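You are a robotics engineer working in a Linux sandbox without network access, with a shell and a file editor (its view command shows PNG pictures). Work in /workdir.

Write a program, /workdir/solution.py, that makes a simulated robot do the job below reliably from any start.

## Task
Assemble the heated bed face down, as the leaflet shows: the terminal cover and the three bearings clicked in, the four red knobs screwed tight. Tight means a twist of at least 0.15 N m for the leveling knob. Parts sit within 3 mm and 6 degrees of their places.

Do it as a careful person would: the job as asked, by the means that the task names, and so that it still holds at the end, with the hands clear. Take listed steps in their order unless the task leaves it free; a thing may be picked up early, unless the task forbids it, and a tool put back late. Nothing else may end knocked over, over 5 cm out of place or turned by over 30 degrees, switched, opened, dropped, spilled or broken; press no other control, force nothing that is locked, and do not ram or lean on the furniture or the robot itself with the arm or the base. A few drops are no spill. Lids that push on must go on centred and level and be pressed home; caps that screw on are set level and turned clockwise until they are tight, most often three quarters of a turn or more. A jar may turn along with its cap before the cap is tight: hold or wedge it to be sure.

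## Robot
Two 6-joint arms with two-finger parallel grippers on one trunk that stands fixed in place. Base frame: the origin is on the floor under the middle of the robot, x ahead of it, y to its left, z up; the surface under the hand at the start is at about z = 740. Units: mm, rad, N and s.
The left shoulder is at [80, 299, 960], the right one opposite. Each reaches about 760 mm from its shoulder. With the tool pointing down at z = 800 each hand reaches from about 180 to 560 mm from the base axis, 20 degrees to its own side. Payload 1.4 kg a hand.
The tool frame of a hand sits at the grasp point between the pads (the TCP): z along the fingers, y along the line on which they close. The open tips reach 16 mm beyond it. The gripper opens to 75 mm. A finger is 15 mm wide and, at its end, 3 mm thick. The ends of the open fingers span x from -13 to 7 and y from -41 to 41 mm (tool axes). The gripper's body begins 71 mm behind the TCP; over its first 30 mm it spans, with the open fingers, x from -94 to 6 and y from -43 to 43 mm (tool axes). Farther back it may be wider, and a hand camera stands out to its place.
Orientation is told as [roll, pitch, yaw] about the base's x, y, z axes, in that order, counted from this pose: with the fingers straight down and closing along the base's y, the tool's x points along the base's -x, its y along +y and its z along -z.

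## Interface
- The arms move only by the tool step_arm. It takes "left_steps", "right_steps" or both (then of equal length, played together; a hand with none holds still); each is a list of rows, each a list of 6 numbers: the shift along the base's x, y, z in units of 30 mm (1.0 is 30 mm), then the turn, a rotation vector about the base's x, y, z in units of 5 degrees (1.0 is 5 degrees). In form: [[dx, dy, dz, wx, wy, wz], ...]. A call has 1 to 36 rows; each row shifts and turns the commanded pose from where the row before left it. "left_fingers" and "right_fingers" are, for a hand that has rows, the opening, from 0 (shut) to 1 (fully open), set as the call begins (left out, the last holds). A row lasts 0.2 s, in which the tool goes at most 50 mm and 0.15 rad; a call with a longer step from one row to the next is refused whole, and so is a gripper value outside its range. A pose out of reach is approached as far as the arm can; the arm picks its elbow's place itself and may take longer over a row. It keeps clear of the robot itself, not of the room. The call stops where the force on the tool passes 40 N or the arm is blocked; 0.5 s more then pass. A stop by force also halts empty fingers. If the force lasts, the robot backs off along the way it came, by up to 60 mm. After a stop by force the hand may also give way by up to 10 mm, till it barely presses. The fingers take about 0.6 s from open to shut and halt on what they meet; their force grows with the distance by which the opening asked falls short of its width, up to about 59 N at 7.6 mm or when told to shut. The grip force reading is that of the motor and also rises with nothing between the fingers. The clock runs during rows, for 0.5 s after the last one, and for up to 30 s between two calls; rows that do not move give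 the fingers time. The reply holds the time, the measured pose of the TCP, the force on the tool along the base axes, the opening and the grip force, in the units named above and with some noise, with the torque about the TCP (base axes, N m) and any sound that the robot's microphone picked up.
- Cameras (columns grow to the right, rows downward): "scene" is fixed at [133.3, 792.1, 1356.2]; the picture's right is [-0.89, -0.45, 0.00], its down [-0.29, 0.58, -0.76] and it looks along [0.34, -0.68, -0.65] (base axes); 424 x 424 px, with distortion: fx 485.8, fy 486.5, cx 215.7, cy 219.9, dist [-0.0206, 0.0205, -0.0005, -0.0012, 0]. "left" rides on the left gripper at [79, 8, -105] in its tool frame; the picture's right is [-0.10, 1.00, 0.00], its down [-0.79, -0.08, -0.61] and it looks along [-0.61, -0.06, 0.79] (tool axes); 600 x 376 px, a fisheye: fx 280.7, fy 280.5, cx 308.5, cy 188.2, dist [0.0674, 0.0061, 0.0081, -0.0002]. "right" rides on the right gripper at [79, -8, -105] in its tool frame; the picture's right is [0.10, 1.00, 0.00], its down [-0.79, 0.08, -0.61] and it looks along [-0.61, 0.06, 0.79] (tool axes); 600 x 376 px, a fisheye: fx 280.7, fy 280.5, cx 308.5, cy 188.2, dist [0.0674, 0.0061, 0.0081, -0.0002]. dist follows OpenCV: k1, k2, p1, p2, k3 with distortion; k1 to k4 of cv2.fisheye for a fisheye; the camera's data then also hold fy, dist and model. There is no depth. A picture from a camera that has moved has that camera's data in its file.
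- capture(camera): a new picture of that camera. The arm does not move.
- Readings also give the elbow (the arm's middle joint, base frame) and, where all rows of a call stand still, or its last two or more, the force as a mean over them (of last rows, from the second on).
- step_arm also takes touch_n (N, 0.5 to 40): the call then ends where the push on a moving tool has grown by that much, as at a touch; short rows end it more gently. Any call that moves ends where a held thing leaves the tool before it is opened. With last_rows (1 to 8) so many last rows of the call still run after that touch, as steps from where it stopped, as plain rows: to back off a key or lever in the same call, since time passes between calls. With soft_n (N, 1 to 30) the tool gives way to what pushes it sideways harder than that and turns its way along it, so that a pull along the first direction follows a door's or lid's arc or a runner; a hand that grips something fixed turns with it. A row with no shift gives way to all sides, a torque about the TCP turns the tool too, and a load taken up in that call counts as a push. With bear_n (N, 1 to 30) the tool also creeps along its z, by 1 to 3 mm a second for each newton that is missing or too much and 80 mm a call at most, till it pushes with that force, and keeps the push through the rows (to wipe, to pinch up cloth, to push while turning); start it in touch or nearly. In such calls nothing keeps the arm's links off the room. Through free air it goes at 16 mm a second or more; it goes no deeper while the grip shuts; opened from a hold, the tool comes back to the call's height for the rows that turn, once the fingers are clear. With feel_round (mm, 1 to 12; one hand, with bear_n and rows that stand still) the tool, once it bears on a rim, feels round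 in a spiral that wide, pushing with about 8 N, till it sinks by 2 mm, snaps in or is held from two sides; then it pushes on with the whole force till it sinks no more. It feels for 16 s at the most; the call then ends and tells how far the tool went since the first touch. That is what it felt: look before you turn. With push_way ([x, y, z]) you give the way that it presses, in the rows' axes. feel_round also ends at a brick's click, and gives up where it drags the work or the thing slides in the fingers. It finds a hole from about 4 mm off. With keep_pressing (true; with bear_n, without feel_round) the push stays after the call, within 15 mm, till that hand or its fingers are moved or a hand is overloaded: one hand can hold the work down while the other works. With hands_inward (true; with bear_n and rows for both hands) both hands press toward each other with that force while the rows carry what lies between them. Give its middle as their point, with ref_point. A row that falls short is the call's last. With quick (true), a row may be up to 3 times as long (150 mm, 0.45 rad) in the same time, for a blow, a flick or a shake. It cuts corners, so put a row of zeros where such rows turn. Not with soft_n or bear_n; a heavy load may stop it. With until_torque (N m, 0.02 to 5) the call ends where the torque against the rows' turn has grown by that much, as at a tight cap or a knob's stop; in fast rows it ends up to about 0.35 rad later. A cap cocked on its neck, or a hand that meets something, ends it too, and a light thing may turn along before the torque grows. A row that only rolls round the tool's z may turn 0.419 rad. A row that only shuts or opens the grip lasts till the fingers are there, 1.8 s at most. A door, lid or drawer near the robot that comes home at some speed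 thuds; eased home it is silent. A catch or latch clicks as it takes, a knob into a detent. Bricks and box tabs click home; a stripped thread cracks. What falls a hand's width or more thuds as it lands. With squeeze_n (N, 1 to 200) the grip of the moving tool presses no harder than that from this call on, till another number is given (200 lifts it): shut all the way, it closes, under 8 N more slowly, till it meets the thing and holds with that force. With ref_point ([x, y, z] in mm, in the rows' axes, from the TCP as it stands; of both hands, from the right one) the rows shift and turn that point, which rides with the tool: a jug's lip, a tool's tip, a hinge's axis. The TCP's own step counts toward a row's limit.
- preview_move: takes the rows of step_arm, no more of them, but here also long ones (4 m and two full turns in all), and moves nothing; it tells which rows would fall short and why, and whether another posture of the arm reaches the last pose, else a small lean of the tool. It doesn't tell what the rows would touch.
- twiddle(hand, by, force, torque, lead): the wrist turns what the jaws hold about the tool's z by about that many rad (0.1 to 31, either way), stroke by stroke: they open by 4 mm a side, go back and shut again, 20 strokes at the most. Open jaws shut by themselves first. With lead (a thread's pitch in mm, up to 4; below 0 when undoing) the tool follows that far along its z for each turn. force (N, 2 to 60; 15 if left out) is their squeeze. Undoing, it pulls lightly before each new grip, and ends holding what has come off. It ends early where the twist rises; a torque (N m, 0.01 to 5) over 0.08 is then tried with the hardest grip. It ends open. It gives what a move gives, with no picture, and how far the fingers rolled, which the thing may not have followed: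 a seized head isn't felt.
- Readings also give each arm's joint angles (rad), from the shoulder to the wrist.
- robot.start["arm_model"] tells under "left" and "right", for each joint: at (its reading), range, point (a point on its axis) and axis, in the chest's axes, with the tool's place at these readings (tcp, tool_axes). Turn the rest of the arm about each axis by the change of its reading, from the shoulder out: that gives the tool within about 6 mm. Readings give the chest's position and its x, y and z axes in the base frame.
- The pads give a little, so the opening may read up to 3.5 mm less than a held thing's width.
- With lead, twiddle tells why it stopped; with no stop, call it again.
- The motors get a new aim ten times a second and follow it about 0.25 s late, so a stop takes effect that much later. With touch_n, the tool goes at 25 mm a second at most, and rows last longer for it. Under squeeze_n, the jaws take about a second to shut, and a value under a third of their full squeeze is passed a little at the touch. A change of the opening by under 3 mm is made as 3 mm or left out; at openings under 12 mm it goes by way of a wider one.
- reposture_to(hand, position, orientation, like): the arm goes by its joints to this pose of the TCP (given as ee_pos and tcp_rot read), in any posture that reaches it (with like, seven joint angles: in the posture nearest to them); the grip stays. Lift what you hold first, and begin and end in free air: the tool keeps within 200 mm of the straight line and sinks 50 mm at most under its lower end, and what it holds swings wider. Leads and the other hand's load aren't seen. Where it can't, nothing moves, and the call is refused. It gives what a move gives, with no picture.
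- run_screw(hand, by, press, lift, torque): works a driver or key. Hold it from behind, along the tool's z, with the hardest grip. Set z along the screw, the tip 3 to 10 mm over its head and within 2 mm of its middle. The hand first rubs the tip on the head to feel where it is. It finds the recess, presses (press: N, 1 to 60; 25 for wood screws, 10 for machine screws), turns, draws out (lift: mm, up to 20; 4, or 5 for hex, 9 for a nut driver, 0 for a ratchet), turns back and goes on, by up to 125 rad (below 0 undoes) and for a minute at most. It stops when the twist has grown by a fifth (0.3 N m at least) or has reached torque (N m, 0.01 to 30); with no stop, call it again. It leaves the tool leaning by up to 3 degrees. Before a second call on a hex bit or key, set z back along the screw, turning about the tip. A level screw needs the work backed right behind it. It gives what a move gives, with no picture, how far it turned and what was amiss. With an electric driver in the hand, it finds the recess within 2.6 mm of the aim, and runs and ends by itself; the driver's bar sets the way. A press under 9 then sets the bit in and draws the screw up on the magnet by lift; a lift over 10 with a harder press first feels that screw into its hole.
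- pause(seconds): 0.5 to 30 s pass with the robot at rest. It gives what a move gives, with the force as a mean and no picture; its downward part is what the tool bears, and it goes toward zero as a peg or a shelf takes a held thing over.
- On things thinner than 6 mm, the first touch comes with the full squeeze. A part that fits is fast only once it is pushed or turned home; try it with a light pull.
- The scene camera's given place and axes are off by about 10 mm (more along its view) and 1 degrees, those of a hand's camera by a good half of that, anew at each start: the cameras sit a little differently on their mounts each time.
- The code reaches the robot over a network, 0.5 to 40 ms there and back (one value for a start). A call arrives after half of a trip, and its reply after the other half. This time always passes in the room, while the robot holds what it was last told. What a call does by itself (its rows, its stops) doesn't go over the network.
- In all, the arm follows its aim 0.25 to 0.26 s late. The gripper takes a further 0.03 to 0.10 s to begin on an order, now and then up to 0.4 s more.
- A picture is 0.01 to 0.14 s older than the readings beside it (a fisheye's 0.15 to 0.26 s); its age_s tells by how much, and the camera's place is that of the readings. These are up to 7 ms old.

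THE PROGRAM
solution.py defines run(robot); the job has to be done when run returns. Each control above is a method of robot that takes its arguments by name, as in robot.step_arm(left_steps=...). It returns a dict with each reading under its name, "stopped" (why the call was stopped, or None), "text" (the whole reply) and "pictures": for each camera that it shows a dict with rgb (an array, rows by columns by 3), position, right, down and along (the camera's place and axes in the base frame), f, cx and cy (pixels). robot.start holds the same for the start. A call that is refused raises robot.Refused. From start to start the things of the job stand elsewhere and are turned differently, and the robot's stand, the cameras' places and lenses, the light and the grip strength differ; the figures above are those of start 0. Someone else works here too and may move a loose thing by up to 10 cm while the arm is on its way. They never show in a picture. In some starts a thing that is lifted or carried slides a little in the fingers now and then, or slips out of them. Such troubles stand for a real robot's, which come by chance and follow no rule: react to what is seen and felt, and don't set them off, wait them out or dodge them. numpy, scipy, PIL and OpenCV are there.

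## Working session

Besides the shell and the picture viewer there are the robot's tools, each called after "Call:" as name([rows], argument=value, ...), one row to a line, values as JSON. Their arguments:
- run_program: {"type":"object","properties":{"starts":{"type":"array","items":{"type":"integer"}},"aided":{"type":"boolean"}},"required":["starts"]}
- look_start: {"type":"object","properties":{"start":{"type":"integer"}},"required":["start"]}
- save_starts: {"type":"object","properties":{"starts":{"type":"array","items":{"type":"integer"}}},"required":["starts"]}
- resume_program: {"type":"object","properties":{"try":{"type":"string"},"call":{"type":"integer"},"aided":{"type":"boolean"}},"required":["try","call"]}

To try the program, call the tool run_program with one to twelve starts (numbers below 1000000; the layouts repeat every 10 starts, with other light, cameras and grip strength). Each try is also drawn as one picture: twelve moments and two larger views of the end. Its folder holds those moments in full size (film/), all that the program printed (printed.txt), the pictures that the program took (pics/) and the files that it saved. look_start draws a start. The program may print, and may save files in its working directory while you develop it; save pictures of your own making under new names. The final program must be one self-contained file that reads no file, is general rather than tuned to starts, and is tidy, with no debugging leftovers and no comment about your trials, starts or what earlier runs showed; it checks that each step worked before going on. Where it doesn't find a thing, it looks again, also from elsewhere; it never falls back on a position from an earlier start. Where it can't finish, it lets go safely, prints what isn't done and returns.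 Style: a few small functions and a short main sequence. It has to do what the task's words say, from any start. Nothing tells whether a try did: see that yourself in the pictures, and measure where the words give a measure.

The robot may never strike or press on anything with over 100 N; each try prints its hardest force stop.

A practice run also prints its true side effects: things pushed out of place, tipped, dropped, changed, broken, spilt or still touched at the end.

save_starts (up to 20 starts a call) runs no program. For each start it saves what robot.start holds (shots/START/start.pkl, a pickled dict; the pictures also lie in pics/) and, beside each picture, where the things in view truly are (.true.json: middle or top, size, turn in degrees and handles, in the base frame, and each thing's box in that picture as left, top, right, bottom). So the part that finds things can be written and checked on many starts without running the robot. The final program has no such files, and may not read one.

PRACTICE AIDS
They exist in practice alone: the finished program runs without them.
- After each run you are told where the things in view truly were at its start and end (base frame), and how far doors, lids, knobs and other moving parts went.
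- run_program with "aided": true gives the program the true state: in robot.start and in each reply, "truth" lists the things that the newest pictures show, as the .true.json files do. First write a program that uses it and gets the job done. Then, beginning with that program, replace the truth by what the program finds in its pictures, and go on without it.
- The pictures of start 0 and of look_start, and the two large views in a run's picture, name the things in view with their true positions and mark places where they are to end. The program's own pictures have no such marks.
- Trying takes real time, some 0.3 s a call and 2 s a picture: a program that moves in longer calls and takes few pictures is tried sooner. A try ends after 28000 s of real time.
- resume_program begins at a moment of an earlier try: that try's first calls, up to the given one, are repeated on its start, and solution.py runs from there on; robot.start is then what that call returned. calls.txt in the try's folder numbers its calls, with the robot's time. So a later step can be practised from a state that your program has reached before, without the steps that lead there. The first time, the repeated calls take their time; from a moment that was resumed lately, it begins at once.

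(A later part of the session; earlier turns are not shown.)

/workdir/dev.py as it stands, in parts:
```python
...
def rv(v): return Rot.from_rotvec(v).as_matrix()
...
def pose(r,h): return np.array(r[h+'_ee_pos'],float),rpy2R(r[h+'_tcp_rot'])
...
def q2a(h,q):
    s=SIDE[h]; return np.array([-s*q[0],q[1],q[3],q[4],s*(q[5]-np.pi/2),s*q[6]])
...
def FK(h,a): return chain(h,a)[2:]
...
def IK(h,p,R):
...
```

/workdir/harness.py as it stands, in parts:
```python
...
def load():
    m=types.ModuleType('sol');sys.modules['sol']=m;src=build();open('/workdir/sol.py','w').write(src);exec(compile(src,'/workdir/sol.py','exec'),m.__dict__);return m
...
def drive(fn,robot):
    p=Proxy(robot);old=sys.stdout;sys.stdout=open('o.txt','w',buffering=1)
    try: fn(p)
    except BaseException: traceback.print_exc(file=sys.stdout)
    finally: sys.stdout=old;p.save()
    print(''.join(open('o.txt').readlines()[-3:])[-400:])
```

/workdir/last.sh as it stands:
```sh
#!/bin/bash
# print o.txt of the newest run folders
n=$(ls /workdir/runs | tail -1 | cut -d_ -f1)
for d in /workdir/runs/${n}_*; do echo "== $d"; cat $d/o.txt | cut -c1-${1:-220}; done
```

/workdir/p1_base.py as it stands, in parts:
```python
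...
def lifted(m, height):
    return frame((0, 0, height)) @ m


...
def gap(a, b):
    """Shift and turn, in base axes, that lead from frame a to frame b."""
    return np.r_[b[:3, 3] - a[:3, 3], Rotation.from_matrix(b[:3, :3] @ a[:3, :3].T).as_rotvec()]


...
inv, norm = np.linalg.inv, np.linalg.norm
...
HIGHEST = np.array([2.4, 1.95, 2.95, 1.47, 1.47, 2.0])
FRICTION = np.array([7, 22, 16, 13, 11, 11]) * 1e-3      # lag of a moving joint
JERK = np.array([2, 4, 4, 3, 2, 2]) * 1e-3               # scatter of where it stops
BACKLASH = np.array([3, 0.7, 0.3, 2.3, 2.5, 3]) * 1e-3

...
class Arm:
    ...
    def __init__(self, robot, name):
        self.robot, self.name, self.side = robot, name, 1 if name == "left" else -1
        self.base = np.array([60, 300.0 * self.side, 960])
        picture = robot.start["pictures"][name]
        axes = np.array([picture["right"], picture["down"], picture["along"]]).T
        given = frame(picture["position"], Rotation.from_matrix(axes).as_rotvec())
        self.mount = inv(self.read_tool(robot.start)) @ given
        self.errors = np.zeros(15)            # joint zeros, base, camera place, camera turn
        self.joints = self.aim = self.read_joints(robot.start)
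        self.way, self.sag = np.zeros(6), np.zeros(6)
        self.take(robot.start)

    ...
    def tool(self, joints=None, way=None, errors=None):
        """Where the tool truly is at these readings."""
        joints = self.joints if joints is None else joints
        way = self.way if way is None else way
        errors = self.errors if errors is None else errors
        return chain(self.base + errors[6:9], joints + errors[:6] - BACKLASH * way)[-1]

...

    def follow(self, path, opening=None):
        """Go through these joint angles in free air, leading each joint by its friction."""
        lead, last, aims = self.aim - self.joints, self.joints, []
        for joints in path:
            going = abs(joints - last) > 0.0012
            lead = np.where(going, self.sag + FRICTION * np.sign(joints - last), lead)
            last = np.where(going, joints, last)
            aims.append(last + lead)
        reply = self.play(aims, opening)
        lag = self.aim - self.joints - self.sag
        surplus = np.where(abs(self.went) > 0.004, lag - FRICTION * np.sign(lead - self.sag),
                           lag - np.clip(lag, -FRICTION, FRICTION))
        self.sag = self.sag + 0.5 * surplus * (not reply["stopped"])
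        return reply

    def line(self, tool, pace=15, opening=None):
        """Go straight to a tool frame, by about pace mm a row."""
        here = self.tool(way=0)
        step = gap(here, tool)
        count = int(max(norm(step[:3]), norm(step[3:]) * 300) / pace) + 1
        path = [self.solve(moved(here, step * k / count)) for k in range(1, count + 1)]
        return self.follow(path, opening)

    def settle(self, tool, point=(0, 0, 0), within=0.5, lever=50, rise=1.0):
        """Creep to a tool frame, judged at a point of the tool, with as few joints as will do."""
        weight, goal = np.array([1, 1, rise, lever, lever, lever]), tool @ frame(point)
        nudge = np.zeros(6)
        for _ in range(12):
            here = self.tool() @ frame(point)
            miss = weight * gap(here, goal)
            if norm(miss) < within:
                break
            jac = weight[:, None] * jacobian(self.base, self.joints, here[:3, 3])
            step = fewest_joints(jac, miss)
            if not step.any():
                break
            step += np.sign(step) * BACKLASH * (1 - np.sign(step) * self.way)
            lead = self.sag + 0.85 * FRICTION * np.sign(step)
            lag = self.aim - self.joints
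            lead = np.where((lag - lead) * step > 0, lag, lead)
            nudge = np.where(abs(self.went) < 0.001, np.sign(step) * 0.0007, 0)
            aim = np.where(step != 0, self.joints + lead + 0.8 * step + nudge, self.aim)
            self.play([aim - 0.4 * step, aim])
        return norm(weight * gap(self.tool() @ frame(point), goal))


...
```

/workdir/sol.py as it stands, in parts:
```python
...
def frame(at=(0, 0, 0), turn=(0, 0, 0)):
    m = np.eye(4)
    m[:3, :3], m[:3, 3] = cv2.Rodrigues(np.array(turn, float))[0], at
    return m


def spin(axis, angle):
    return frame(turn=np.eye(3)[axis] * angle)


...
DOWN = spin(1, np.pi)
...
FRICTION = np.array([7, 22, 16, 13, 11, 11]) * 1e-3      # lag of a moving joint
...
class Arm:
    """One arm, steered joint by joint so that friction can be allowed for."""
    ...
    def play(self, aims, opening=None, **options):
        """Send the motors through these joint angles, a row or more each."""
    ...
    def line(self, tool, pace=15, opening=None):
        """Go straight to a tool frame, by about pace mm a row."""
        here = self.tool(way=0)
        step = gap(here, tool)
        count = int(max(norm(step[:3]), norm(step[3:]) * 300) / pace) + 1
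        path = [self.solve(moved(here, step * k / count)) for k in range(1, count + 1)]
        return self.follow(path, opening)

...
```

```bash
cd /workdir && cat > t9.py <<'EOF'
from ex import *
import sys
L=pickle.load(open(f'runs/{sys.argv[1]}/log.pkl','rb'));h='left'
p,R=pose(L[0][2],h);pa=q2a(h,L[0][2][h+'_joint angles']);p,R=FK(h,pa);pc=pa
for i,(n,kw,r) in enumerate(L[1:]):
    for row in kw.get(h+'_steps',[]):
        p=p+30*np.array(row[:3]);R=rv(np.array(row[3:])*5*D)@R
    if h+'_joint angles' not in r: continue
    c=IK(h,p,R);a=q2a(h,r[h+'_joint angles'])
    f=lambda v:' '.join('%5.0f'%x for x in v*1000)
    if int(sys.argv[2])<=i<int(sys.argv[3]):print('%3d %2d'%(i,len(kw.get(h+'_steps',[]))),'dcmd',f(c-pc),'| moved',f(a-pa),'| lag',f(c-a),r[h+'_wrist_force'],r[h+'_torque'])
    pa,pc=a,c
EOF
python t9.py 012_start0 8 75
```

```text
  8  5 dcmd    27   315  -575   143   -36   -44 | moved    23   300  -544   128   -13   -19 | lag     8    26   -25    34   -16   -14 [-6.4, 0.5, -0.4] [-0.03, -0.04, 0.12]
  9  4 dcmd    -0    52    80  -104    -1    22 | moved     0    57    48   -55    -5     0 | lag     8    21     7   -14   -11     8 [-0.1, -0.5, 2.3] [0.08, 0.1, -0.02]
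 10  2 dcmd    -0    -0     0   -10    26    -0 | moved     1     0     2   -14     4     0 | lag     7    21     5   -10    11     8 [1.0, -1.8, 2.7] [-0.03, 0.08, -0.1]
 11  5 dcmd  -102  -283   158   391    47    75 | moved   -87  -239   156   332    45    68 | lag    -8   -23     7    49    13    14 [5.3, -0.9, -0.5] [-0.09, -0.08, -0.11]
 12  4 dcmd    -1    93    57  -115     1     4 | moved    -3    51    55   -52     5    11 | lag    -6    19     9   -14     9     7 [0.1, 0.7, 2.9] [-0.04, 0.06, -0.07]
 13  2 dcmd     0     0    -0   -15   -26   -25 | moved    -2     3     0   -13    -3    -2 | lag    -4    16     9   -15   -14   -16 [-0.3, 0.8, 2.1] [0.01, 0.06, 0.1]
 14  2 dcmd    -0   -40    -0    -5    26    -0 | moved     0    -1     0    -7     2    -5 | lag    -4   -23     9   -13    10   -11 [5.1, -0.9, -1.6] [-0.03, 0.13, 0.04]
 15  2 dcmd     0    -4    -0     0    -0     0 | moved     0     0     0    -3     0     0 | lag    -4   -28     9   -10    10   -11 [5.4, -1.7, -2.0] [-0.01, 0.08, 0.06]
 16  2 dcmd     0    -0    -0    36     0    -3 | moved     0    -7     2     7     1    -5 | lag    -4   -21     7    18     9    -9 [4.6, -0.9, -1.5] [-0.05, -0.07, 0.04]
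 17  2 dcmd    -0    -0     0    -0     0    24 | moved     0     0     0     9     0     1 | lag    -4   -21     7     9     9    14 [3.5, -1.0, -1.5] [-0.04, -0.08, -0.1]
 18  2 dcmd    -0     0     0   -22     0     7 | moved     0     0     0     0     0     9 | lag    -4   -21     7   -12     9    12 [1.7, 0.4, -1.4] [-0.07, 0.03, -0.04]
 19  2 dcmd    -0     0     0   -11    -0     0 | moved     2     0     0    -6    -1     2 | lag    -6   -21     7   -17    10    10 [3.9, -1.0, -0.6] [-0.01, 0.07, -0.08]
 20  2 dcmd    -0     0     0    -6    -0     0 | moved    -2     0     0    -5     0     0 | lag    -4   -21     7   -18    10    10 [4.7, -0.4, -1.4] [0.01, 0.11, -0.09]
 21  2 dcmd     0     0    -0     0    -0   -28 | moved     0    -2     2    -7     1    -5 | lag    -4   -19     5   -11     9   -14 [4.4, -1.0, -1.0] [-0.08, 0.12, 0.05]
 22  2 dcmd    -0    40     0    -0     0    -0 | moved     0     2    -2     0     0    -2 | lag    -4    19     7   -11     9   -12 [-0.1, 1.1, 2.4] [-0.05, 0.1, 0.04]
 23  2 dcmd     0    -0    -0    38     0    -0 | moved     0     3     2     7     0     0 | lag    -4    16     5    21     9   -12 [0.4, 0.4, 0.8] [-0.09, -0.04, 0.05]
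 24  2 dcmd    -0     0     0   -28    -0     0 | moved     0     0     0     0     0     0 | lag    -4    16     5    -7     9   -12 [1.9, 0.1, 2.3] [-0.04, 0.1, -0.03]
 25  4 dcmd    19    -3   -62  -240   -28    22 | moved    10    -3   -44  -220   -10     3 | lag     5    16   -13   -28    -9     7 [-5.7, 1.4, 0.4] [0.12, 0.09, -0.01]
 26  3 dcmd   -14    55    86  -116    22   -22 | moved    -7    45    63  -108     5    -1 | lag    -3    27    10   -36     9   -14 [0.7, 0.2, 2.4] [-0.03, 0.13, 0.0]
 27  2 dcmd    -0     4     0   -22     4    -0 | moved     0     9     4   -35     2    -4 | lag    -3    22     6   -22    10   -10 [-0.6, 0.2, 2.6] [-0.06, 0.12, 0.02]
 28  2 dcmd     0   -44    -0    27     2    -0 | moved     2    -2     0    -3     0    -3 | lag    -5   -20     6     8    12    -7 [3.4, -0.8, -1.0] [-0.09, -0.02, -0.01]
 29  2 dcmd    -0    -0     0     6     3    21 | moved    -2    -2     1     0     3     5 | lag    -3   -18     5    14    12     9 [6.2, -1.2, -1.7] [0.0, -0.01, -0.06]
 30  2 dcmd    -0    -0     0    -0     0     5 | moved     0     0     0     0     2     7 | lag    -3   -18     5    14    10     7 [2.8, -0.2, -1.1] [-0.04, -0.09, -0.12]
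 31  6 dcmd   -67    69  -267   630   -14    60 | moved   -64    27  -230   586     7    57 | lag    -6    24   -32    58   -11    10 [-6.0, 2.7, -0.4] [0.01, -0.13, -0.07]
 32  3 dcmd     0    46    82   -98     0    -0 | moved    -6    47    42   -26     0     7 | lag     0    23     8   -14   -11     3 [1.1, -0.1, 2.9] [0.09, 0.05, -0.03]
 33  2 dcmd    -0    -0     0   -13    28    -0 | moved     0     7     2   -11     5     0 | lag     0    16     6   -16    12     3 [-0.7, 0.8, 1.6] [-0.02, 0.09, -0.07]
 34  2 dcmd    -0   -40    -0    -6     3    -0 | moved     0    -2     0    -5     4     0 | lag     0   -22     6   -17    11     3 [1.8, 1.2, -1.4] [-0.07, 0.11, -0.05]
 35  2 dcmd     0    -6    -0    -3    -0   -25 | moved     0     0     0    -1     0    -7 | lag     0   -28     6   -18    11   -15 [1.2, -1.0, -1.7] [-0.08, 0.06, 0.04]
 36  2 dcmd     0    -6    -0     0    -0     0 | moved     2   -12     0    -9     0    -1 | lag    -2   -22     6    -9    11   -14 [4.1, -1.4, -0.5] [-0.01, 0.11, 0.01]
 37  2 dcmd     0    47     0    37     0    -0 | moved     0     1     0    12     3     0 | lag    -2    24     6    16     8   -14 [-0.4, 0.7, 0.9] [-0.04, 0.01, 0.01]
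 38  2 dcmd     0     4     0    -0   -25     0 | moved     0     7     0     5    -5    -6 | lag    -2    22     6    11   -12    -8 [-1.3, -0.5, 1.5] [0.01, -0.08, 0.07]
 39  2 dcmd    -0    -0     0   -23     0    24 | moved     0     0     1    -2     0     2 | lag    -2    22     5   -11   -12    14 [0.0, 0.2, 3.1] [0.13, 0.07, -0.04]
 40  2 dcmd    -0    -0     0    -8     0    10 | moved     0     6    -1    -1     0    11 | lag    -2    16     6   -18   -12    13 [-1.6, 0.5, 2.0] [0.14, 0.04, -0.01]
 41  2 dcmd    -0   -40    -0    -6    -0     1 | moved    -2    -2     1   -12     0     7 | lag     0   -22     5   -12   -12     8 [4.7, -1.5, -1.0] [0.05, 0.13, -0.08]
 42  2 dcmd     0    -5    -0    38    -0   -31 | moved     0    -5     0     7    -3    -4 | lag     0   -23     5    19    -9   -19 [5.2, -2.0, -1.2] [0.05, -0.07, 0.05]
 43  2 dcmd     0     0    -0     0    -0    -8 | moved     0    -4     0     8     0   -12 | lag     0   -19     5    11    -9   -15 [4.6, 0.0, -0.7] [0.05, -0.04, 0.06]
 44  2 dcmd    -0     0     0   -23    -0     0 | moved     0     0     0    -3     0    -4 | lag     0   -19     5    -9    -9   -11 [5.3, -2.7, -0.8] [0.04, 0.06, 0.05]
 45  5 dcmd    89   -73   -61  -316   -25   -64 | moved    81   -73   -33  -295   -14   -59 | lag     8   -18   -23   -30   -20   -16 [0.5, -0.1, -2.4] [0.04, 0.09, 0.04]
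 46  4 dcmd   -14    90    90  -115    -4    -0 | moved    -6    52    47  -112    -9    -3 | lag     0    20    20   -33   -15   -13 [1.2, -0.3, 2.9] [0.07, 0.09, 0.06]
 47  2 dcmd    -0    -0     0    -3    28    -0 | moved     0     2    11   -19     3    -2 | lag     0    18     9   -17    10   -11 [-0.1, -0.5, 2.8] [-0.04, 0.11, 0.02]
 48  2 dcmd    -0   -43     0    22     5    22 | moved     0    -4     0     0     6     2 | lag     0   -21     9     5     9     9 [6.6, -0.9, -0.4] [-0.04, -0.02, -0.08]
 49  7 dcmd  -318  -193   157   454    21   313 | moved  -317  -199   164   419    41   302 | lag    -1   -15     2    40   -11    20 [4.2, -3.5, -0.3] [0.05, -0.16, -0.07]
 50  4 dcmd    -0    99    52  -116    24     7 | moved    -4    62    50   -61     4    20 | lag     3    22     3   -15     9     7 [0.6, -0.7, 1.3] [0.02, 0.12, -0.1]
 51  2 dcmd     0   -44    -0   -12     3   -24 | moved     4    -2     0   -11     0    -8 | lag    -1   -20     3   -16    12    -9 [3.4, -2.2, -0.4] [0.02, 0.08, 0.07]
 52  2 dcmd    -0    -4    -0    -4     3    -0 | moved     0    -9     0   -12     2     0 | lag    -1   -15     3    -8    13    -9 [4.5, -3.9, -0.8] [-0.03, 0.11, 0.08]
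 53  2 dcmd     0    40     0    31     0    -3 | moved    -2     2     0     0     1    -2 | lag     1    23     3    23    12   -11 [-0.9, 0.0, 3.2] [-0.06, -0.04, 0.03]
 54  2 dcmd     0    -0    -0    11     0    -0 | moved     2     5     0    16     2    -2 | lag    -1    18     3    18    10    -9 [-2.4, 1.4, 1.1] [-0.09, -0.04, 0.08]
 55  2 dcmd    -0     0     0   -34   -28    24 | moved     0     4     0    -2    -7     2 | lag    -1    14     3   -14   -11    13 [-1.5, 1.4, 1.3] [0.09, 0.03, -0.05]
 56  2 dcmd     0   -36    -0    -5    -0     0 | moved    -2     0     0    -2     0     2 | lag     1   -22     3   -18   -11    11 [1.2, -0.7, -0.7] [0.11, 0.0, -0.04]
 57  2 dcmd    -0    -6    -0    -4    -0     0 | moved     2    -4     0    -7    -3     0 | lag    -1   -24     3   -14    -8    11 [3.2, -1.8, -1.7] [0.05, -0.01, 0.0]
 58  2 dcmd    -0    -0    -0     0    21    -0 | moved    -2    -3     0    -2     3     0 | lag     1   -21     3   -12    10    11 [2.4, -2.9, -1.7] [0.03, 0.09, -0.05]
 59  2 dcmd     0    -0    -0    33     4    -0 | moved     2     0     0     2     4     5 | lag    -1   -21     3    18    10     6 [3.2, -2.4, -1.8] [-0.07, -0.02, -0.05]
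 60  2 dcmd     0    -0    -0     6     0    -0 | moved    -2     0     2     7     0     0 | lag     1   -21     1    17    10     6 [3.8, -1.4, -1.9] [-0.07, -0.05, -0.05]
 61  9 dcmd   382   134  -325  -236  -104  -376 | moved   377    83  -290  -202   -72  -347 | lag     6    30   -34   -17   -22   -23 [-6.6, 0.7, -0.4] [-0.01, 0.09, 0.12]
 62  4 dcmd   -17    45    90  -106    -4    -5 | moved    -5    54    41   -94   -12   -14 | lag    -6    22    15   -29   -14   -14 [0.8, 0.0, 2.0] [0.07, 0.1, 0.1]
 63  2 dcmd     0     0    -0    -0    -5     0 | moved    -2     4     0   -11    -2    -4 | lag    -4    18    15   -18   -17   -10 [-0.1, 0.8, 2.8] [0.08, 0.12, 0.06]
 64  2 dcmd    -0    -0     0    30    -2    22 | moved     0     0     1     0    -7     2 | lag    -4    18    14    12   -12    11 [0.7, 0.8, 2.2] [0.06, -0.05, 0.03]
 65  2 dcmd    -0   -38    -0    10    24     6 | moved     2    -2     2     4     2     2 | lag    -6   -19    12    18    10    14 [5.0, -1.2, -1.9] [0.0, -0.12, -0.06]
 66  2 dcmd    -0    -0     0     4     6     5 | moved    -2    -2     2     0     2     7 | lag    -4   -17    10    22    14    12 [6.2, -0.3, -1.5] [-0.03, -0.1, -0.03]
 67  2 dcmd    -0    -0     0     0     4    -0 | moved     2     0     7     0     0     0 | lag    -6   -17     3    22    18    12 [6.6, -0.8, -0.9] [-0.04, -0.11, -0.06]
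 68  2 dcmd    -0    -5    -0   -49     5     0 | moved    -2     0     0    -7    10     3 | lag    -4   -22     3   -21    13     9 [3.9, 0.1, -1.1] [-0.03, 0.12, -0.08]
 69  2 dcmd     0    -6    -0    -2   -35   -31 | moved     0    -5     0   -13    -7   -12 | lag    -4   -23     3   -10   -15   -10 [4.7, -0.3, -1.4] [0.06, 0.05, 0.07]
 70  2 dcmd     0    -0     0    24    -3    -0 | moved     0    -2     0     2    -5     0 | lag    -4   -21     3    12   -13   -10 [5.5, -1.2, -0.9] [0.05, -0.04, 0.06]
 71  2 dcmd    -0    -0     0    11    23    21 | moved     0    -1     2     0     2     0 | lag    -4   -20     1    23     9    12 [6.6, -0.2, -0.6] [-0.04, -0.06, -0.05]
 72  2 dcmd     0    -0     0    11     0    -0 | moved     0     0     0    14     1     2 | lag    -4   -20     1    21     8    10 [4.9, -0.6, -0.8] [-0.04, -0.13, -0.03]
 73  6 dcmd   111   -46   -70   602    41  -130 | moved   100   -49   -48   586    32  -105 | lag     7   -17   -21    37    17   -15 [-1.5, 0.6, -3.0] [-0.09, -0.07, 0.03]
 74  4 dcmd   -14    88    93  -114     5    -0 | moved    -4    45    61   -57     7    -7 | lag    -4    26    11   -20    15    -8 [0.9, 0.6, 1.7] [-0.05, 0.06, 0.03]
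```

```bash
cd /workdir && cat > solution.py <<'EOF'
import sys
sys.path.insert(0,'/workdir')
import harness,pickle
S=harness.load()
from sol import *
def main(robot):
    rng=np.random.default_rng(1)
    R=Arm(robot,'right');R.line(frame((250,-430,950))@DOWN,40)
    a=Arm(robot,'left');out=[]
    t=frame((480,180,830),(0,0,-.3))@spin(1,-.35)@DOWN
    a.line(t,30);a.play([a.aim]*6);a0=a.joints
    for hold in (1,2):
      for k in range(120):
        m=np.array([1,1,0,0,1,0] if k%2 else [0,0,1,1,0,1])
        s=np.where(rng.random(6)<.5+(a0-a.joints)*8,1,-1)
        A=m*s*(FRICTION+rng.uniform(0,.03,6)*[.7,.8,.8,1.3,1.3,1.3])
        c=a.joints;a.play([c+A]*hold+[c,c]);w=a.went
        out.append((hold,A,w))
    pickle.dump(out,open('pulse.pkl','wb'))
def run(robot): harness.drive(main,robot)
EOF
cat > t10.py <<'EOF'
import pickle,numpy as np,sys,glob
o=pickle.load(open(sorted(glob.glob('runs/*/pulse.pkl'))[-1],'rb'))
for hold in (1,2):
  A=np.array([x[1] for x in o if x[0]==hold])*1000;W=np.array([x[2] for x in o if x[0]==hold])*1000
  for j in range(6):
    for s in (1,-1):
        m=A[:,j]*s>0;i=np.argsort(abs(A[m,j]));a=abs(A[m,j])[i];w=(W[m,j]*s)[i]
        print(hold,j,s,' '.join('%d:%.0f'%x for x in zip(a,w)))
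    print('   idle',W[A[:,j]==0,j].std().round(2))
EOF
```

```text
(no output)
```

Call:
run_program(starts=[0], aided=true)

```text
start 0: the program ran to its end; ended at 299 s after 243 calls; force stops 0; side effects: none; picture: runs/013_start0/film.png
truly, at the start (base frame, mm): heated bed middle [470.0, 100.0, 763.0], turned -90.0 degrees; silicone spacer middle [638.0, 140.0, 749.0], turned -167.0 degrees; silicone spacer middle [310.0, 474.0, 749.0], turned 56.0 degrees; silicone spacer middle [471.0, 228.0, 749.0], turned -121.0 degrees; silicone spacer middle [309.0, 434.0, 749.0], turned 115.0 degrees; bed carriage middle [441.0, -232.0, 752.0], turned -83.0 degrees; terminal cover middle [523.0, 428.0, 747.0], turned 69.0 degrees; linear bearing middle [402.0, 329.0, 747.0], turned -77.0 degrees; linear bearing middle [315.0, 232.0, 747.0], turned -21.0 degrees; linear bearing middle [602.0, 303.0, 747.0], turned -72.0 degrees; leveling knob middle [331.0, 20.0, 746.0], turned 42.0 degrees; leveling knob middle [534.0, -90.0, 746.0], turned 155.0 degrees; leveling knob middle [459.0, -67.0, 746.0], turned 168.0 degrees; leveling knob middle [296.0, -202.0, 746.0], turned -168.0 degrees; bearing rest middle [505.0, 310.0, 748.0], turned -90.0 degrees
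truly, at the end (base frame, mm): heated bed middle [470.0, 100.0, 763.0], turned -90.0 degrees; silicone spacer middle [638.0, 140.0, 749.0], turned -167.0 degrees; silicone spacer middle [310.0, 474.0, 749.0], turned 56.0 degrees; silicone spacer middle [471.0, 228.0, 749.0], turned -121.0 degrees; silicone spacer middle [309.0, 434.0, 749.0], turned 115.0 degrees; bed carriage middle [441.0, -232.0, 752.0], turned -83.0 degrees; terminal cover middle [523.0, 428.0, 747.0], turned 69.0 degrees; linear bearing middle [402.0, 329.0, 747.0], turned -77.0 degrees; linear bearing middle [315.0, 232.0, 747.0], turned -21.0 degrees; linear bearing middle [602.0, 303.0, 747.0], turned -72.0 degrees; leveling knob middle [331.0, 20.0, 746.0], turned 42.0 degrees; leveling knob middle [534.0, -90.0, 746.0], turned 155.0 degrees; leveling knob middle [459.0, -67.0, 746.0], turned 168.0 degrees; leveling knob middle [296.0, -202.0, 746.0], turned -168.0 degrees; bearing rest middle [505.0, 310.0, 748.0], turned -90.0 degrees; leaflet middle [786.0, 100.0, 873.0], turned -93.0 degrees
```

```bash
cd /workdir && ./last.sh; python t10.py
```

```text
== /workdir/runs/013_start0
1 0 1 7:-1 9:1 10:-1 11:-2 11:1 11:1 12:2 12:-0 13:-0 14:1 14:0 16:0 16:6 16:-1 18:2 19:2 20:2 21:-0 22:3 23:-0 25:4 27:9 27:6 27:6 27:3 27:2
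1 0 -1 8:0 9:1 9:-1 10:0 10:-1 11:2 11:1 12:1 12:1 12:0 16:1 16:1 17:-2 18:1 20:3 20:-0 20:2 20:3 20:-1 21:-0 21:1 21:0 21:1 21:4 23:-0 23:-1 24:-1 24:-0 24:3 24:0 24:1 25:6 27:3 27:2
   idle 1.19
1 1 1 22:-0 23:-0 23:0 25:0 26:0 28:0 30:0 31:-0 31:-0 32:-0 33:1 35:1 35:0 36:2 37:0 37:-0 37:0 38:2 38:3 38:0 38:0 39:-0 40:-0 41:4 41:0 41:10 42:0 42:1 42:4 43:1 44:1 45:2
1 1 -1 23:-0 23:-0 25:1 28:0 28:0 28:-0 29:-0 29:0 31:0 32:0 32:0 33:1 33:0 34:-0 34:0 34:-0 34:0 36:5 37:-0 38:0 38:0 42:0 43:1 43:0 44:6 44:2 45:6 45:2
   idle 0.41
1 2 1 17:0 21:0 22:0 23:0 23:1 24:7 24:5 24:3 28:4 28:-0 29:1 29:0 29:5 30:9 31:3 33:4 33:5 35:9 38:9 38:14
1 2 -1 16:-0 16:0 16:0 18:0 19:-0 19:1 20:-0 21:0 21:0 21:-0 21:0 22:0 22:0 22:0 23:0 24:-0 24:1 24:0 25:4 26:-0 27:2 27:-0 27:0 28:1 30:-0 30:1 30:1 31:-0 31:-0 32:0 33:4 34:7 36:1 36:12 37:0 38:0 38:14 38:0 39:3 39:5
   idle 1.33
1 3 1 13:0 18:0 19:0 21:2 22:-1 24:7 25:0 28:2 30:4 32:2 33:5 36:9 37:2 38:10 40:6 40:12 40:15 40:10 41:11 42:13 42:7 43:10 51:15 51:15
1 3 -1 13:1 13:2 14:0 14:-0 15:0 18:2 21:-0 22:0 23:0 25:-0 25:0 25:5 26:0 27:1 31:5 32:0 33:2 34:2 37:4 37:6 38:5 40:8 41:1 43:6 43:7 44:9 45:3 46:8 46:4 46:3 46:2 47:11 47:13 49:7 50:7 51:13
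   idle 0.47
1 4 1 15:0 18:0 19:1 21:-0 21:1 22:1 23:2 23:2 26:3 26:1 26:1 27:1 29:0 29:4 30:2 35:4 36:5 36:7 36:6 37:7 41:5 42:6 42:7 43:7 44:5 45:10 47:8 49:7
1 4 -1 11:0 15:0 16:0 16:-0 17:0 18:1 18:0 18:1 19:-0 19:1 20:0 21:1 22:-0 23:2 23:-0 24:0 25:2 27:1 30:4 30:5 31:5 31:4 33:5 34:6 34:5 36:6 37:7 44:10 45:11 46:10 47:11 48:11
   idle 0.96
1 5 1 11:-0 12:-1 12:-0 14:-0 16:0 18:1 18:2 20:1 22:2 22:6 31:4 32:7 33:7 33:6 39:9 40:9 43:10 43:9 44:13 44:11 45:10 46:12 46:11 49:9
1 5 -1 11:-0 11:-0 12:-0 12:-1 15:-0 16:-0 16:0 16:0 16:-0 17:-0 19:2 20:3 22:2 24:3 26:3 27:3 29:6 30:5 32:6 33:8 34:3 34:6 35:8 36:6 36:7 37:2 39:8 40:7 40:5 42:9 43:9 43:8 43:10 45:5 45:11 46:9
   idle 0.69
2 0 1 7:1 9:-2 9:1 10:-1 11:-1 13:-1 13:-0 14:-1 15:2 16:5 17:2 18:5 19:6 20:2 20:5 24:9 24:8 24:7 24:6 25:2 25:9 25:0 25:9 26:8 27:13 27:6
2 0 -1 7:-1 7:-0 8:-0 8:-1 8:-0 9:1 9:-2 11:0 12:1 13:9 13:3 13:3 13:1 14:3 14:2 14:2 15:2 16:8 17:0 18:5 18:3 18:9 19:7 19:4 20:2 21:6 21:6 23:7 23:7 24:7 26:11 26:9 27:5 27:-2
   idle 1.47
2 1 1 22:0 22:7 23:-0 23:-0 24:1 24:2 24:0 25:0 27:1 27:-0 28:12 29:-0 29:2 30:7 31:5 33:3 33:7 34:-0 34:10 35:11 36:14 36:17 39:7 40:14 41:14 44:28 45:17 45:23 45:25
2 1 -1 22:-0 23:0 24:0 24:0 24:-0 27:4 28:0 29:11 30:0 30:0 31:1 31:5 32:0 32:2 33:2 34:4 34:0 35:6 37:3 38:6 38:20 38:9 38:4 38:5 40:8 40:15 43:24 43:19 44:18 44:14 45:21
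   idle 0.59
2 2 1 16:0 16:-0 16:0 17:0 17:-0 18:-0 20:0 20:0 21:0 22:1 22:8 23:9 25:7 26:14 27:7 27:3 28:3 29:4 29:15 30:12 32:19 34:4 35:26 35:12 35:7 36:16 37:17 38:17
2 2 -1 18:-0 19:7 20:2 20:4 21:3 22:4 22:-1 23:5 23:2 24:5 24:0 24:17 26:3 26:12 27:7 27:7 28:24 28:5 28:2 29:1 30:1 30:15 32:6 32:12 34:7 37:21 38:12 38:9 39:1 39:23 39:21 39:18
   idle 0.74
2 3 1 13:4 14:2 15:0 21:6 23:0 24:8 28:8 33:12 37:13 37:12 40:19 40:22 41:22 41:14 42:15 49:13 49:14 49:21 51:22
2 3 -1 13:1 14:1 14:-1 15:-0 16:-0 18:-0 18:1 18:0 18:0 18:0 19:4 19:1 20:4 21:1 21:3 24:1 25:3 27:3 28:0 28:6 28:6 29:6 30:5 31:3 33:7 35:10 37:9 38:5 42:15 42:18 43:12 43:10 43:10 47:17 47:13 48:10 48:13 49:16 50:9 50:19 51:10
   idle 1.09
2 4 1 12:-0 12:1 13:-0 14:1 15:-0 16:0 19:3 20:2 20:3 21:4 25:4 26:7 26:4 27:6 30:5 30:9 31:6 31:9 32:6 32:12 33:8 36:9 37:5 39:14 39:16 41:13 42:12 44:13 45:14 46:8 46:13 47:14 48:12 49:10
2 4 -1 11:2 12:1 12:0 13:0 17:3 17:4 18:0 19:2 22:5 23:6 24:4 29:11 29:9 30:11 31:12 31:8 31:13 32:9 33:12 33:11 34:15 37:16 40:18 40:16 42:16 43:15
   idle 1.25
2 5 1 11:0 12:-0 12:1 13:0 23:7 26:9 28:10 32:12 32:7 33:14 33:12 35:11 35:10 36:15 37:14 38:15 39:14 40:11 41:14 45:16 46:13 48:15 48:13 49:15
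2 5 -1 13:0 13:-2 14:-0 14:1 15:-0 16:-0 16:1 16:2 18:2 19:2 22:2 22:6 22:1 23:4 23:7 24:6 25:8 25:7 26:9 26:9 28:7 29:11 30:9 30:6 31:8 31:7 32:7 32:12 32:12 33:11 33:8 33:7 42:9 44:10 46:12 47:11
   idle 0.9
```

```bash
cd /workdir
python - <<'EOF'
s=open('p1_base.py').read()
a=s.index('    def follow(self');b=s.index('    def line(self')
s=s[:a]+'''    def follow(self, path, opening=None):
        """Go through these joint angles in free air, leading each joint by its friction and lag."""
        path = np.array([self.joints, *path, path[-1], path[-1]])
        ahead = np.diff(path, axis=0)
        going = abs(path - path[0]).max(0) > 0.002
        way, aims = np.zeros(6), []
        for k in range(len(ahead) - 1):
            way = np.where(going & (abs(ahead[k]) > 1e-4), np.sign(ahead[k]), way)
            aims.append(path[k + 1] + FRICTION * way + WRIST_LAG * ahead[k + 1])
        reply = self.play(aims + [aims[-1], path[-1]], opening)
        if not reply["stopped"]:
            self.aim = self.aim - 0.3 * going * np.clip(path[-1] - self.joints, -0.03, 0.03)
        return reply

    def nudge(self, step):
        """Shift joints a little by a short pulse, and leave them at rest."""
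        goal = self.joints + step
        pulse = self.joints + np.sign(step) * BREAKAWAY + step / RESPONSE
        self.play([pulse, pulse, goal])
        self.aim = self.aim - 0.4 * (step != 0) * np.clip(goal - self.joints, -0.01, 0.01)

'''+s[b:]
a=s.index('        nudge = np.zeros(6)\n');s=s.replace('        nudge = np.zeros(6)\n','')
a=s.index('            step += np.sign(step) * BACKLASH');b=s.index('        return norm(weight * gap(self.tool()')
s=s[:a]+'            self.nudge(step + np.sign(step) * BACKLASH * (1 - np.sign(step) * self.way))\n'+s[b:]
s=s.replace('self.way, self.sag = np.zeros(6), np.zeros(6)','self.way = np.zeros(6)')
s=s.replace('''FRICTION = np.array([7, 22, 16, 13, 11, 11]) * 1e-3      # lag of a moving joint
JERK = np.array([2, 4, 4, 3, 2, 2]) * 1e-3               # scatter of where it stops
''','''FRICTION = np.array([6, 21, 15, 13, 11, 11]) * 1e-3      # lag of a moving joint
WRIST_LAG = np.array([0, 0, 0, 0.8, 0.6, 0.6])           # in rows
BREAKAWAY = np.array([11, 26, 20, 17, 14, 12]) * 1e-3    # a pulse moves a joint from here on,
RESPONSE = np.array([0.6, 1.1, 1.1, 0.55, 0.55, 0.5])    # by this share of the rest,
JERK = np.array([2.5, 4.5, 5, 2.5, 1.5, 1.5]) * 1e-3     # with this scatter
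''')
open('p1_base.py','w').write(s)
EOF
cat > solution.py <<'EOF'
import sys
sys.path.insert(0,'/workdir')
import harness
S=harness.load()
from sol import *
def main(robot):
    rng=np.random.default_rng(1)
    R=Arm(robot,'right');R.line(frame((250,-430,950))@DOWN,40)
    a=Arm(robot,'left')
    for k in range(24):
        t=frame((420+rng.normal()*30,180+rng.normal()*40,830+rng.normal()*10),(0,0,-.3))@spin(1,-rng.uniform(0,.5))@DOWN
        if k%2: t=frame((100,0,0))@frame(t[:3,3],(0,0,-.3))@spin(1,-.55)@DOWN
        a.line(lifted(t,30),30);e0=gap(a.tool(),lifted(t,30));a.line(t,10);e1=gap(a.tool(),t);n=len(robot.log)
        res=a.settle(t,(0,0,10),rise=.4);e2=gap(a.tool(),t);n=len(robot.log)-n
        a.play([a.aim]*3);e3=gap(a.tool(),t)
        print(k,'far',e0[:3].round(1),'down',e1[:3].round(1),'settle',e2[:3].round(1),(e2[3:]*1000).round(0),round(res,2),n,'later',(e3-e2)[:3].round(1))
def run(robot): harness.drive(main,robot)
EOF
```

```text
(no output)
```

Call:
run_program(starts=[0], aided=true)

```text
start 0: the program ran to its end; ended at 330 s after 254 calls; force stops 0; side effects: none; picture: runs/014_start0/film.png
truly, at the start (base frame, mm): heated bed middle [470.0, 100.0, 763.0], turned -90.0 degrees; silicone spacer middle [638.0, 140.0, 749.0], turned -167.0 degrees; silicone spacer middle [310.0, 474.0, 749.0], turned 56.0 degrees; silicone spacer middle [471.0, 228.0, 749.0], turned -121.0 degrees; silicone spacer middle [309.0, 434.0, 749.0], turned 115.0 degrees; bed carriage middle [441.0, -232.0, 752.0], turned -83.0 degrees; terminal cover middle [523.0, 428.0, 747.0], turned 69.0 degrees; linear bearing middle [402.0, 329.0, 747.0], turned -77.0 degrees; linear bearing middle [315.0, 232.0, 747.0], turned -21.0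 degrees; linear bearing middle [602.0, 303.0, 747.0], turned -72.0 degrees; leveling knob middle [331.0, 20.0, 746.0], turned 42.0 degrees; leveling knob middle [534.0, -90.0, 746.0], turned 155.0 degrees; leveling knob middle [459.0, -67.0, 746.0], turned 168.0 degrees; leveling knob middle [296.0, -202.0, 746.0], turned -168.0 degrees; bearing rest middle [505.0, 310.0, 748.0], turned -90.0 degrees
truly, at the end (base frame, mm): heated bed middle [470.0, 100.0, 763.0], turned -90.0 degrees; silicone spacer middle [638.0, 140.0, 749.0], turned -167.0 degrees; silicone spacer middle [310.0, 474.0, 749.0], turned 56.0 degrees; silicone spacer middle [471.0, 228.0, 749.0], turned -121.0 degrees; silicone spacer middle [309.0, 434.0, 749.0], turned 115.0 degrees; bed carriage middle [441.0, -232.0, 752.0], turned -83.0 degrees; terminal cover middle [523.0, 428.0, 747.0], turned 69.0 degrees; linear bearing middle [402.0, 329.0, 747.0], turned -77.0 degrees; linear bearing middle [315.0, 232.0, 747.0], turned -21.0 degrees; linear bearing middle [602.0, 303.0, 747.0], turned -72.0 degrees; leveling knob middle [331.0, 20.0, 746.0], turned 42.0 degrees; leveling knob middle [534.0, -90.0, 746.0], turned 155.0 degrees; leveling knob middle [459.0, -67.0, 746.0], turned 168.0 degrees; leveling knob middle [296.0, -202.0, 746.0], turned -168.0 degrees; bearing rest middle [505.0, 310.0, 748.0], turned -90.0 degrees; leaflet middle [786.0, 100.0, 873.0], turned -93.0 degrees
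21 far [-2.4  4.6 -3.8] down [3.5 2.2 0.4] settle [-0.1  0.3 -0.6] [-10.   8.  -6.] 0.78 3 later [0. 0. 0.]
22 far [-1.8 -2.9  0.5] down [ 1.3 -2.9  0.8] settle [ 1.1 -0.6  0.2] [-13.  -3.   8.] 1.57 12 later [-0.2  0.1 -0.1]
23 far [-1.4 -2.3 -0.2] down [-0.8 -2.7 -1.6] settle [-0.1 -0.1 -1.4] [ 9. -3.  4.] 0.76 6 later [ 0. -0.  0.]
```

```bash
cd /workdir && ./last.sh
```

```text
== /workdir/runs/014_start0
0 far [ 4.4 -2.5  5.4] down [ 1.  -1.7  0.7] settle [-0.  -0.2 -0. ] [ 9. -1. -0.] 0.45 6 later [ 0. -0.  0.]
1 far [-1.7  3.8 -5.9] down [0.9 1.6 0.7] settle [-0.2 -0.   0.4] [-2. -2. -1.] 0.3 3 later [ 0. -0.  0.]
2 far [-2.6 -2.3 -2. ] down [ 1.5 -2.8  1.7] settle [0.  0.3 1. ] [-8.  5. -0.] 0.64 8 later [ 0.2 -0.   0.1]
3 far [ 3.7 -0.3  4.4] down [1.5 0.9 0.4] settle [ 0.1  0.3 -0.2] [-7.  2. -2.] 0.43 4 later [-0.4  0.1 -0.3]
4 far [-2.  -0.3 -2.6] down [-0.4 -1.  -0.5] settle [-0.4 -0.3 -0.9] [ 7. -1.  4.] 0.74 12 later [-0.  0. -0.]
5 far [ 4.7 -0.9  4. ] down [ 2.1  0.1 -2.2] settle [-0.2 -0.3 -1.5] [ -5.   6. -11.] 1.01 12 later [ 0.3 -0.   0.3]
6 far [-2.3 -0.5  0.8] down [ 0.2 -1.8 -0.4] settle [ 0.  -0.1 -0.5] [ 5. -3. -1.] 0.37 3 later [-0. -0. -0.]
7 far [2.8 0.8 2.2] down [ 1.3  0.9 -1.2] settle [-0.5 -0.1  0.7] [-13.  -0.   2.] 0.89 12 later [-0.1 -0.2 -0. ]
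8 far [-0.7  1.4 -0.9] down [-0.8  1.1 -1. ] settle [0.  0.2 0.4] [-3. -3.  1.] 0.33 9 later [-0.   0.1 -0. ]
9 far [-0.5  0.3 -0.9] down [ 0.3 -0.3  0.4] settle [-0.   0.1  0. ] [3. 3. 1.] 0.28 6 later [0. 0. 0.]
10 far [-3.   0.6 -1. ] down [ 2.  -1.3  2. ] settle [0.1 0.  0.2] [ 2. -6. -5.] 0.46 1 later [0. 0. 0.]
11 far [-1.7  0.4  0.9] down [ 2.  -0.4  1.3] settle [ 0.3 -0.1  0.6] [-1.  3. -2.] 0.42 2 later [-0.  0. -0.]
12 far [ 0.   4.1 -2.3] down [ 0.6  3.  -0.3] settle [-0.2  0.2 -0.6] [-11.   3.   1.] 0.66 3 later [ 0.  0. -0.]
13 far [ 0.3 -4.3  1.2] down [-1.  -2.4 -0.1] settle [-0.2 -0.7 -0.3] [ 3. -5. 14.] 0.99 12 later [ 0.  -0.1  0. ]
14 far [ 0.9 -0.5  3.3] down [ 0.2 -0.3 -1.9] settle [-0.5  0.3  0.9] [ 6. -2. -5.] 0.83 12 later [ 0. -0.  0.]
15 far [1.  0.2 1.7] down [ 0.5  0.4 -1.5] settle [-0.  -0.1  0.5] [-6. -2.  3.] 0.43 7 later [-0.3  0.  -0.1]
16 far [-3.9 -0.7  0.1] down [ 2.2 -2.1 -0.5] settle [ 0.3 -0.6 -0.3] [6. 1. 3.] 0.69 12 later [0. 0. 0.]
17 far [3.1 1.  1.3] down [4.7 0.2 0.6] settle [-0.1  0.2 -1.1] [-6. 11. -3.] 0.83 12 later [-0.  0. -0.]
18 far [-2.4  0.8 -0.3] down [ 4.5 -1.2 -0.1] settle [ 0.1  0.3 -1.1] [ 6.  7. -7.] 0.78 12 later [-0.  -0.1 -0. ]
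19 far [ 4.5 -2.1  0.9] down [ 0.6 -1.6 -1.3] settle [ 0.1 -0.2  0.8] [ 2. -3. -1.] 0.43 10 later [ 0.   0.1 -0. ]
20 far [-2.4  2.   0.9] down [ 1.6  0.9 -1.1] settle [ 0.5  0.1 -1.5] [-9.  3. -1.] 0.87 2 later [ 0. -0.  0.]
21 far [-2.4  4.6 -3.8] down [3.5 2.2 0.4] settle [-0.1  0.3 -0.6] [-10.   8.  -6.] 0.78 3 later [0. 0. 0.]
22 far [-1.8 -2.9  0.5] down [ 1.3 -2.9  0.8] settle [ 1.1 -0.6  0.2] [-13.  -3.   8.] 1.57 12 later [-0.2  0.1 -0.1]
23 far [-1.4 -2.3 -0.2] down [-0.8 -2.7 -1.6] settle [-0.1 -0.1 -1.4] [ 9. -3.  4.] 0.76 6 later [ 0. -0.  0.]
```

```bash
cd /workdir && sed -i 's/^def main(robot):/old=Arm.nudge\ndef nd(s,step):\n    old(s,step);print("     step",(step*1000).round(0).astype(int),"went",(s.went*1000).round(0).astype(int))\nArm.nudge=nd\ndef main(robot):/' solution.py && sed -i 's/range(24)/range(16)/' solution.py
```

```text
(no output)
```

Call:
run_program(starts=[0], aided=true)

```text
start 0: the program ran to its end; ended at 281 s after 221 calls; force stops 0; side effects: none; picture: runs/015_start0/film.png
truly, at the start (base frame, mm): heated bed middle [470.0, 100.0, 763.0], turned -90.0 degrees; silicone spacer middle [638.0, 140.0, 749.0], turned -167.0 degrees; silicone spacer middle [310.0, 474.0, 749.0], turned 56.0 degrees; silicone spacer middle [471.0, 228.0, 749.0], turned -121.0 degrees; silicone spacer middle [309.0, 434.0, 749.0], turned 115.0 degrees; bed carriage middle [441.0, -232.0, 752.0], turned -83.0 degrees; terminal cover middle [523.0, 428.0, 747.0], turned 69.0 degrees; linear bearing middle [402.0, 329.0, 747.0], turned -77.0 degrees; linear bearing middle [315.0, 232.0, 747.0], turned -21.0 degrees; linear bearing middle [602.0, 303.0, 747.0], turned -72.0 degrees; leveling knob middle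 [331.0, 20.0, 746.0], turned 42.0 degrees; leveling knob middle [534.0, -90.0, 746.0], turned 155.0 degrees; leveling knob middle [459.0, -67.0, 746.0], turned 168.0 degrees; leveling knob middle [296.0, -202.0, 746.0], turned -168.0 degrees; bearing rest middle [505.0, 310.0, 748.0], turned -90.0 degrees
truly, at the end (base frame, mm): heated bed middle [470.0, 100.0, 763.0], turned -90.0 degrees; silicone spacer middle [638.0, 140.0, 749.0], turned -167.0 degrees; silicone spacer middle [310.0, 474.0, 749.0], turned 56.0 degrees; silicone spacer middle [471.0, 228.0, 749.0], turned -121.0 degrees; silicone spacer middle [309.0, 434.0, 749.0], turned 115.0 degrees; bed carriage middle [441.0, -232.0, 752.0], turned -83.0 degrees; terminal cover middle [523.0, 428.0, 747.0], turned 69.0 degrees; linear bearing middle [402.0, 329.0, 747.0], turned -77.0 degrees; linear bearing middle [315.0, 232.0, 747.0], turned -21.0 degrees; linear bearing middle [602.0, 303.0, 747.0], turned -72.0 degrees; leveling knob middle [331.0, 20.0, 746.0], turned 42.0 degrees; leveling knob middle [534.0, -90.0, 746.0], turned 155.0 degrees; leveling knob middle [459.0, -67.0, 746.0], turned 168.0 degrees; leveling knob middle [296.0, -202.0, 746.0], turned -168.0 degrees; bearing rest middle [505.0, 310.0, 748.0], turned -90.0 degrees; leaflet middle [786.0, 100.0, 873.0], turned -93.0 degrees
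     step [  0   0   0   0   0 -14] went [  0   0   0  -1   0 -20]
     step [ 0  0  0  0  0 11] went [-1  0  0  0 -1 15]
15 far [1.  1.2 0.9] down [3.7 0.3 0.8] settle [-0.1  0.5 -1. ] [-1.  8. -5.] 0.82 12 later [-0.  0. -0.]
```

```bash
cd /workdir && ./last.sh | tail -75
```

```text
     step [  0   0   0   0 -10   0] went [ -1  -1   0   0 -13  -1]
     step [0 0 0 0 8 0] went [ 0  0  0  1 13  1]
     step [  0   0   0   0 -10   0] went [  1   0   0   0 -14   0]
     step [0 0 0 0 9 0] went [ 0  0  0  0 13  0]
     step [ 0  0  0  0 -9  0] went [  1   0   0   0 -12   0]
     step [ 0  0  0  0  7 -7] went [-1  0  0  0  7 -9]
9 far [ 1.1 -2.7  3.6] down [ 0.2 -1.3 -0.9] settle [-0.2 -0.1 -0.4] [ 5. -1.  4.] 0.39 10 later [-0.  0. -0.]
     step [  0   0   0  -5 -10   0] went [  1   0   0  -9 -10   0]
     step [0 0 0 9 0 1] went [ 1  0  0  7  0 -1]
10 far [-3.4 -0.4 -3.2] down [ 0.7 -1.3  0.7] settle [-0.4 -0.2  0.3] [ 2. -5.  1.] 0.45 2 later [-0.  0. -0.]
     step [ 0  0  0 -7 14 -2] went [ -1   0   0 -11  19   0]
     step [ 0  0  0  9 -9 -1] went [ -1   0   0   5 -15   1]
     step [ 0  0  0  4 11 -2] went [-1  0  0  2 14 -5]
     step [ 0  0  0  0 -7  9] went [  2   0   0   0 -12  12]
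     step [ 0  0  0  3  9 -9] went [  1   0   0   5  11 -13]
     step [ 0  0  0 -7 -9 10] went [  0   0   0   0 -12  12]
     step [ 0  0  0 -7  8 -9] went [  1   0   0 -10   9 -15]
     step [ 0  0  0  8 -8 11] went [  0   0   0  14 -12  16]
     step [  0   0   0 -11   9 -10] went [  0   0   0 -15  13 -18]
     step [ 0  0  0  9 -9 13] went [ -1   0   0   7 -14  20]
     step [  0   0   0   0  10 -12] went [  0   0   0   0  12 -17]
     step [ 0  0  0  0 -8 10] went [-1  0  0  0 -8 17]
11 far [-2.6  3.9 -1.1] down [ 2.   1.4 -0. ] settle [-0.1  0.6 -0.7] [-1.  2. -7.] 0.71 12 later [-0. -0. -0.]
     step [ 0  0  0 -6 10 -1] went [  0  -2   1 -10  16   0]
     step [  0   5   0   0 -12  -1] went [ -1   4   0   0 -18  -5]
     step [ 0  0  0  0 12  9] went [ 0  0  0  0 17 15]
     step [  0   0   0   0 -10 -11] went [ -1   0   0   0 -11 -15]
     step [ 0  0  0  0  7 10] went [ 0  0  0  0 10 15]
     step [  0   0   0   0  -8 -11] went [  0   0   0   0 -12 -17]
     step [ 0  0  0  0  9 12] went [ 0  0  0  0 12 16]
     step [  0   0   0   0  -8 -10] went [  1   0   0   0 -12 -18]
     step [ 0  0  0  0  8 13] went [ 0  0  0  0 12 22]
     step [  0   0   0   0  -8 -14] went [ -1   0   0   0 -12 -24]
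     step [ 0  0  0  0  9 15] went [ 0  0  0  0 11 25]
     step [  0   0   0   0  -7 -14] went [  1   0   0   0 -10 -23]
12 far [ 0.9  1.8 -0.5] down [ 1.8  1.4 -1.1] settle [-0.1  0.1  0.1] [-4.  6.  9.] 0.61 12 later [-0.  -0.1  0. ]
     step [  0   0   0 -11  -9  -7] went [  0  -1   0 -23  -8  -8]
     step [ 0  0  0 17  0  9] went [ 0  0  0 17  1 16]
     step [  0   0   0   0   0 -12] went [  0   0   1  -1   0 -20]
     step [ 0  0  0  0 -2 11] went [ 1  0  0  0 -5 17]
     step [  0   0   0   0   8 -11] went [  0   0   0   0   9 -17]
     step [ 0  0  0  0 -6 11] went [ 1  0  0  0 -7 19]
     step [  0   0   0   0   0 -14] went [  0   0   0   0   1 -23]
     step [ 0  0  0  0  0 14] went [ 1  0  0  0 -1 23]
     step [  0   0   0   0   0 -13] went [ -2   0   0   0   2 -21]
     step [ 0  0  0  0  0 13] went [-1  0  0  1  1 21]
     step [  0   0   0   0   0 -15] went [  0   0   0  -1  -1 -24]
     step [ 0  0  0  0  5 15] went [ 1  0  0  1 10 27]
13 far [ 2.  -3.2  2.7] down [ 2.1 -2.2  0.7] settle [-0.  -0.5 -0.3] [ 9.  2. -9.] 0.81 12 later [-0.1  0.  -0.1]
     step [ 0  6  0 -9  2  3] went [  0   2   0 -12   6   4]
     step [ 0  0  0  9 -8  0] went [  0   0  -1  19 -12   0]
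     step [  0   4   0 -16   9   0] went [  2  14  -1 -28  11  -1]
     step [  0 -10   0  17  -8   0] went [  0  -5   2  23 -11   0]
     step [  0  -6   0 -12   8   0] went [  0  -5   0 -21   8   0]
     step [ 0  0  0 14  0  0] went [ 0  0  0 26 -1  0]
     step [  0   0   0 -17   0  -7] went [  1   0   0 -28   0 -10]
     step [ 0  0  0 16  0 10] went [ 0  0 -2 31  0 14]
     step [  0   0   0 -18   0 -10] went [  1   0   0 -25   0 -13]
     step [ 0  0  0 11  0 10] went [-1  0  0 20 -1 17]
     step [  0   0   0 -13   0 -13] went [  0   0   0 -18   1 -23]
     step [ 0  0  0  9  0 15] went [ 0  0  0  9  2 24]
14 far [ 1.1 -0.5  3.1] down [ 1.4 -0.4 -2.4] settle [-0.1  0.2  0.1] [ 1. -3. -9.] 0.55 12 later [0. 0. 0.]
     step [  0   0   0 -15  10  -2] went [ -1  -1   1 -25   7  -7]
     step [ 0  0  0 14  3 11] went [ 1  0  0 14  1 14]
     step [ 0  0  0  0  2 -9] went [  0   0   0   0   0 -17]
     step [ 0  0  0  0  2 14] went [-1  0  0  0  2 21]
     step [  0   0   0   0   0 -13] went [  0   0   0   0  -1 -18]
     step [ 0  0  0  0  0 10] went [ 0  0  0  0 -1 14]
     step [  0   0   0   0   0 -10] went [  0   0   0   0   1 -16]
     step [ 0  0  0  0  0 12] went [ 1  1 -1  0  0 21]
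     step [  0   0   0   0   0 -15] went [  1   0   0   0  -1 -25]
     step [ 0  0  0  0  0 16] went [-1  0  0  0  1 25]
     step [  0   0   0   0   0 -14] went [  0   0   0  -1   0 -20]
     step [ 0  0  0  0  0 11] went [-1  0  0  0 -1 15]
15 far [1.  1.2 0.9] down [3.7 0.3 0.8] settle [-0.1  0.5 -1. ] [-1.  8. -5.] 0.82 12 later [-0.  0. -0.]
```

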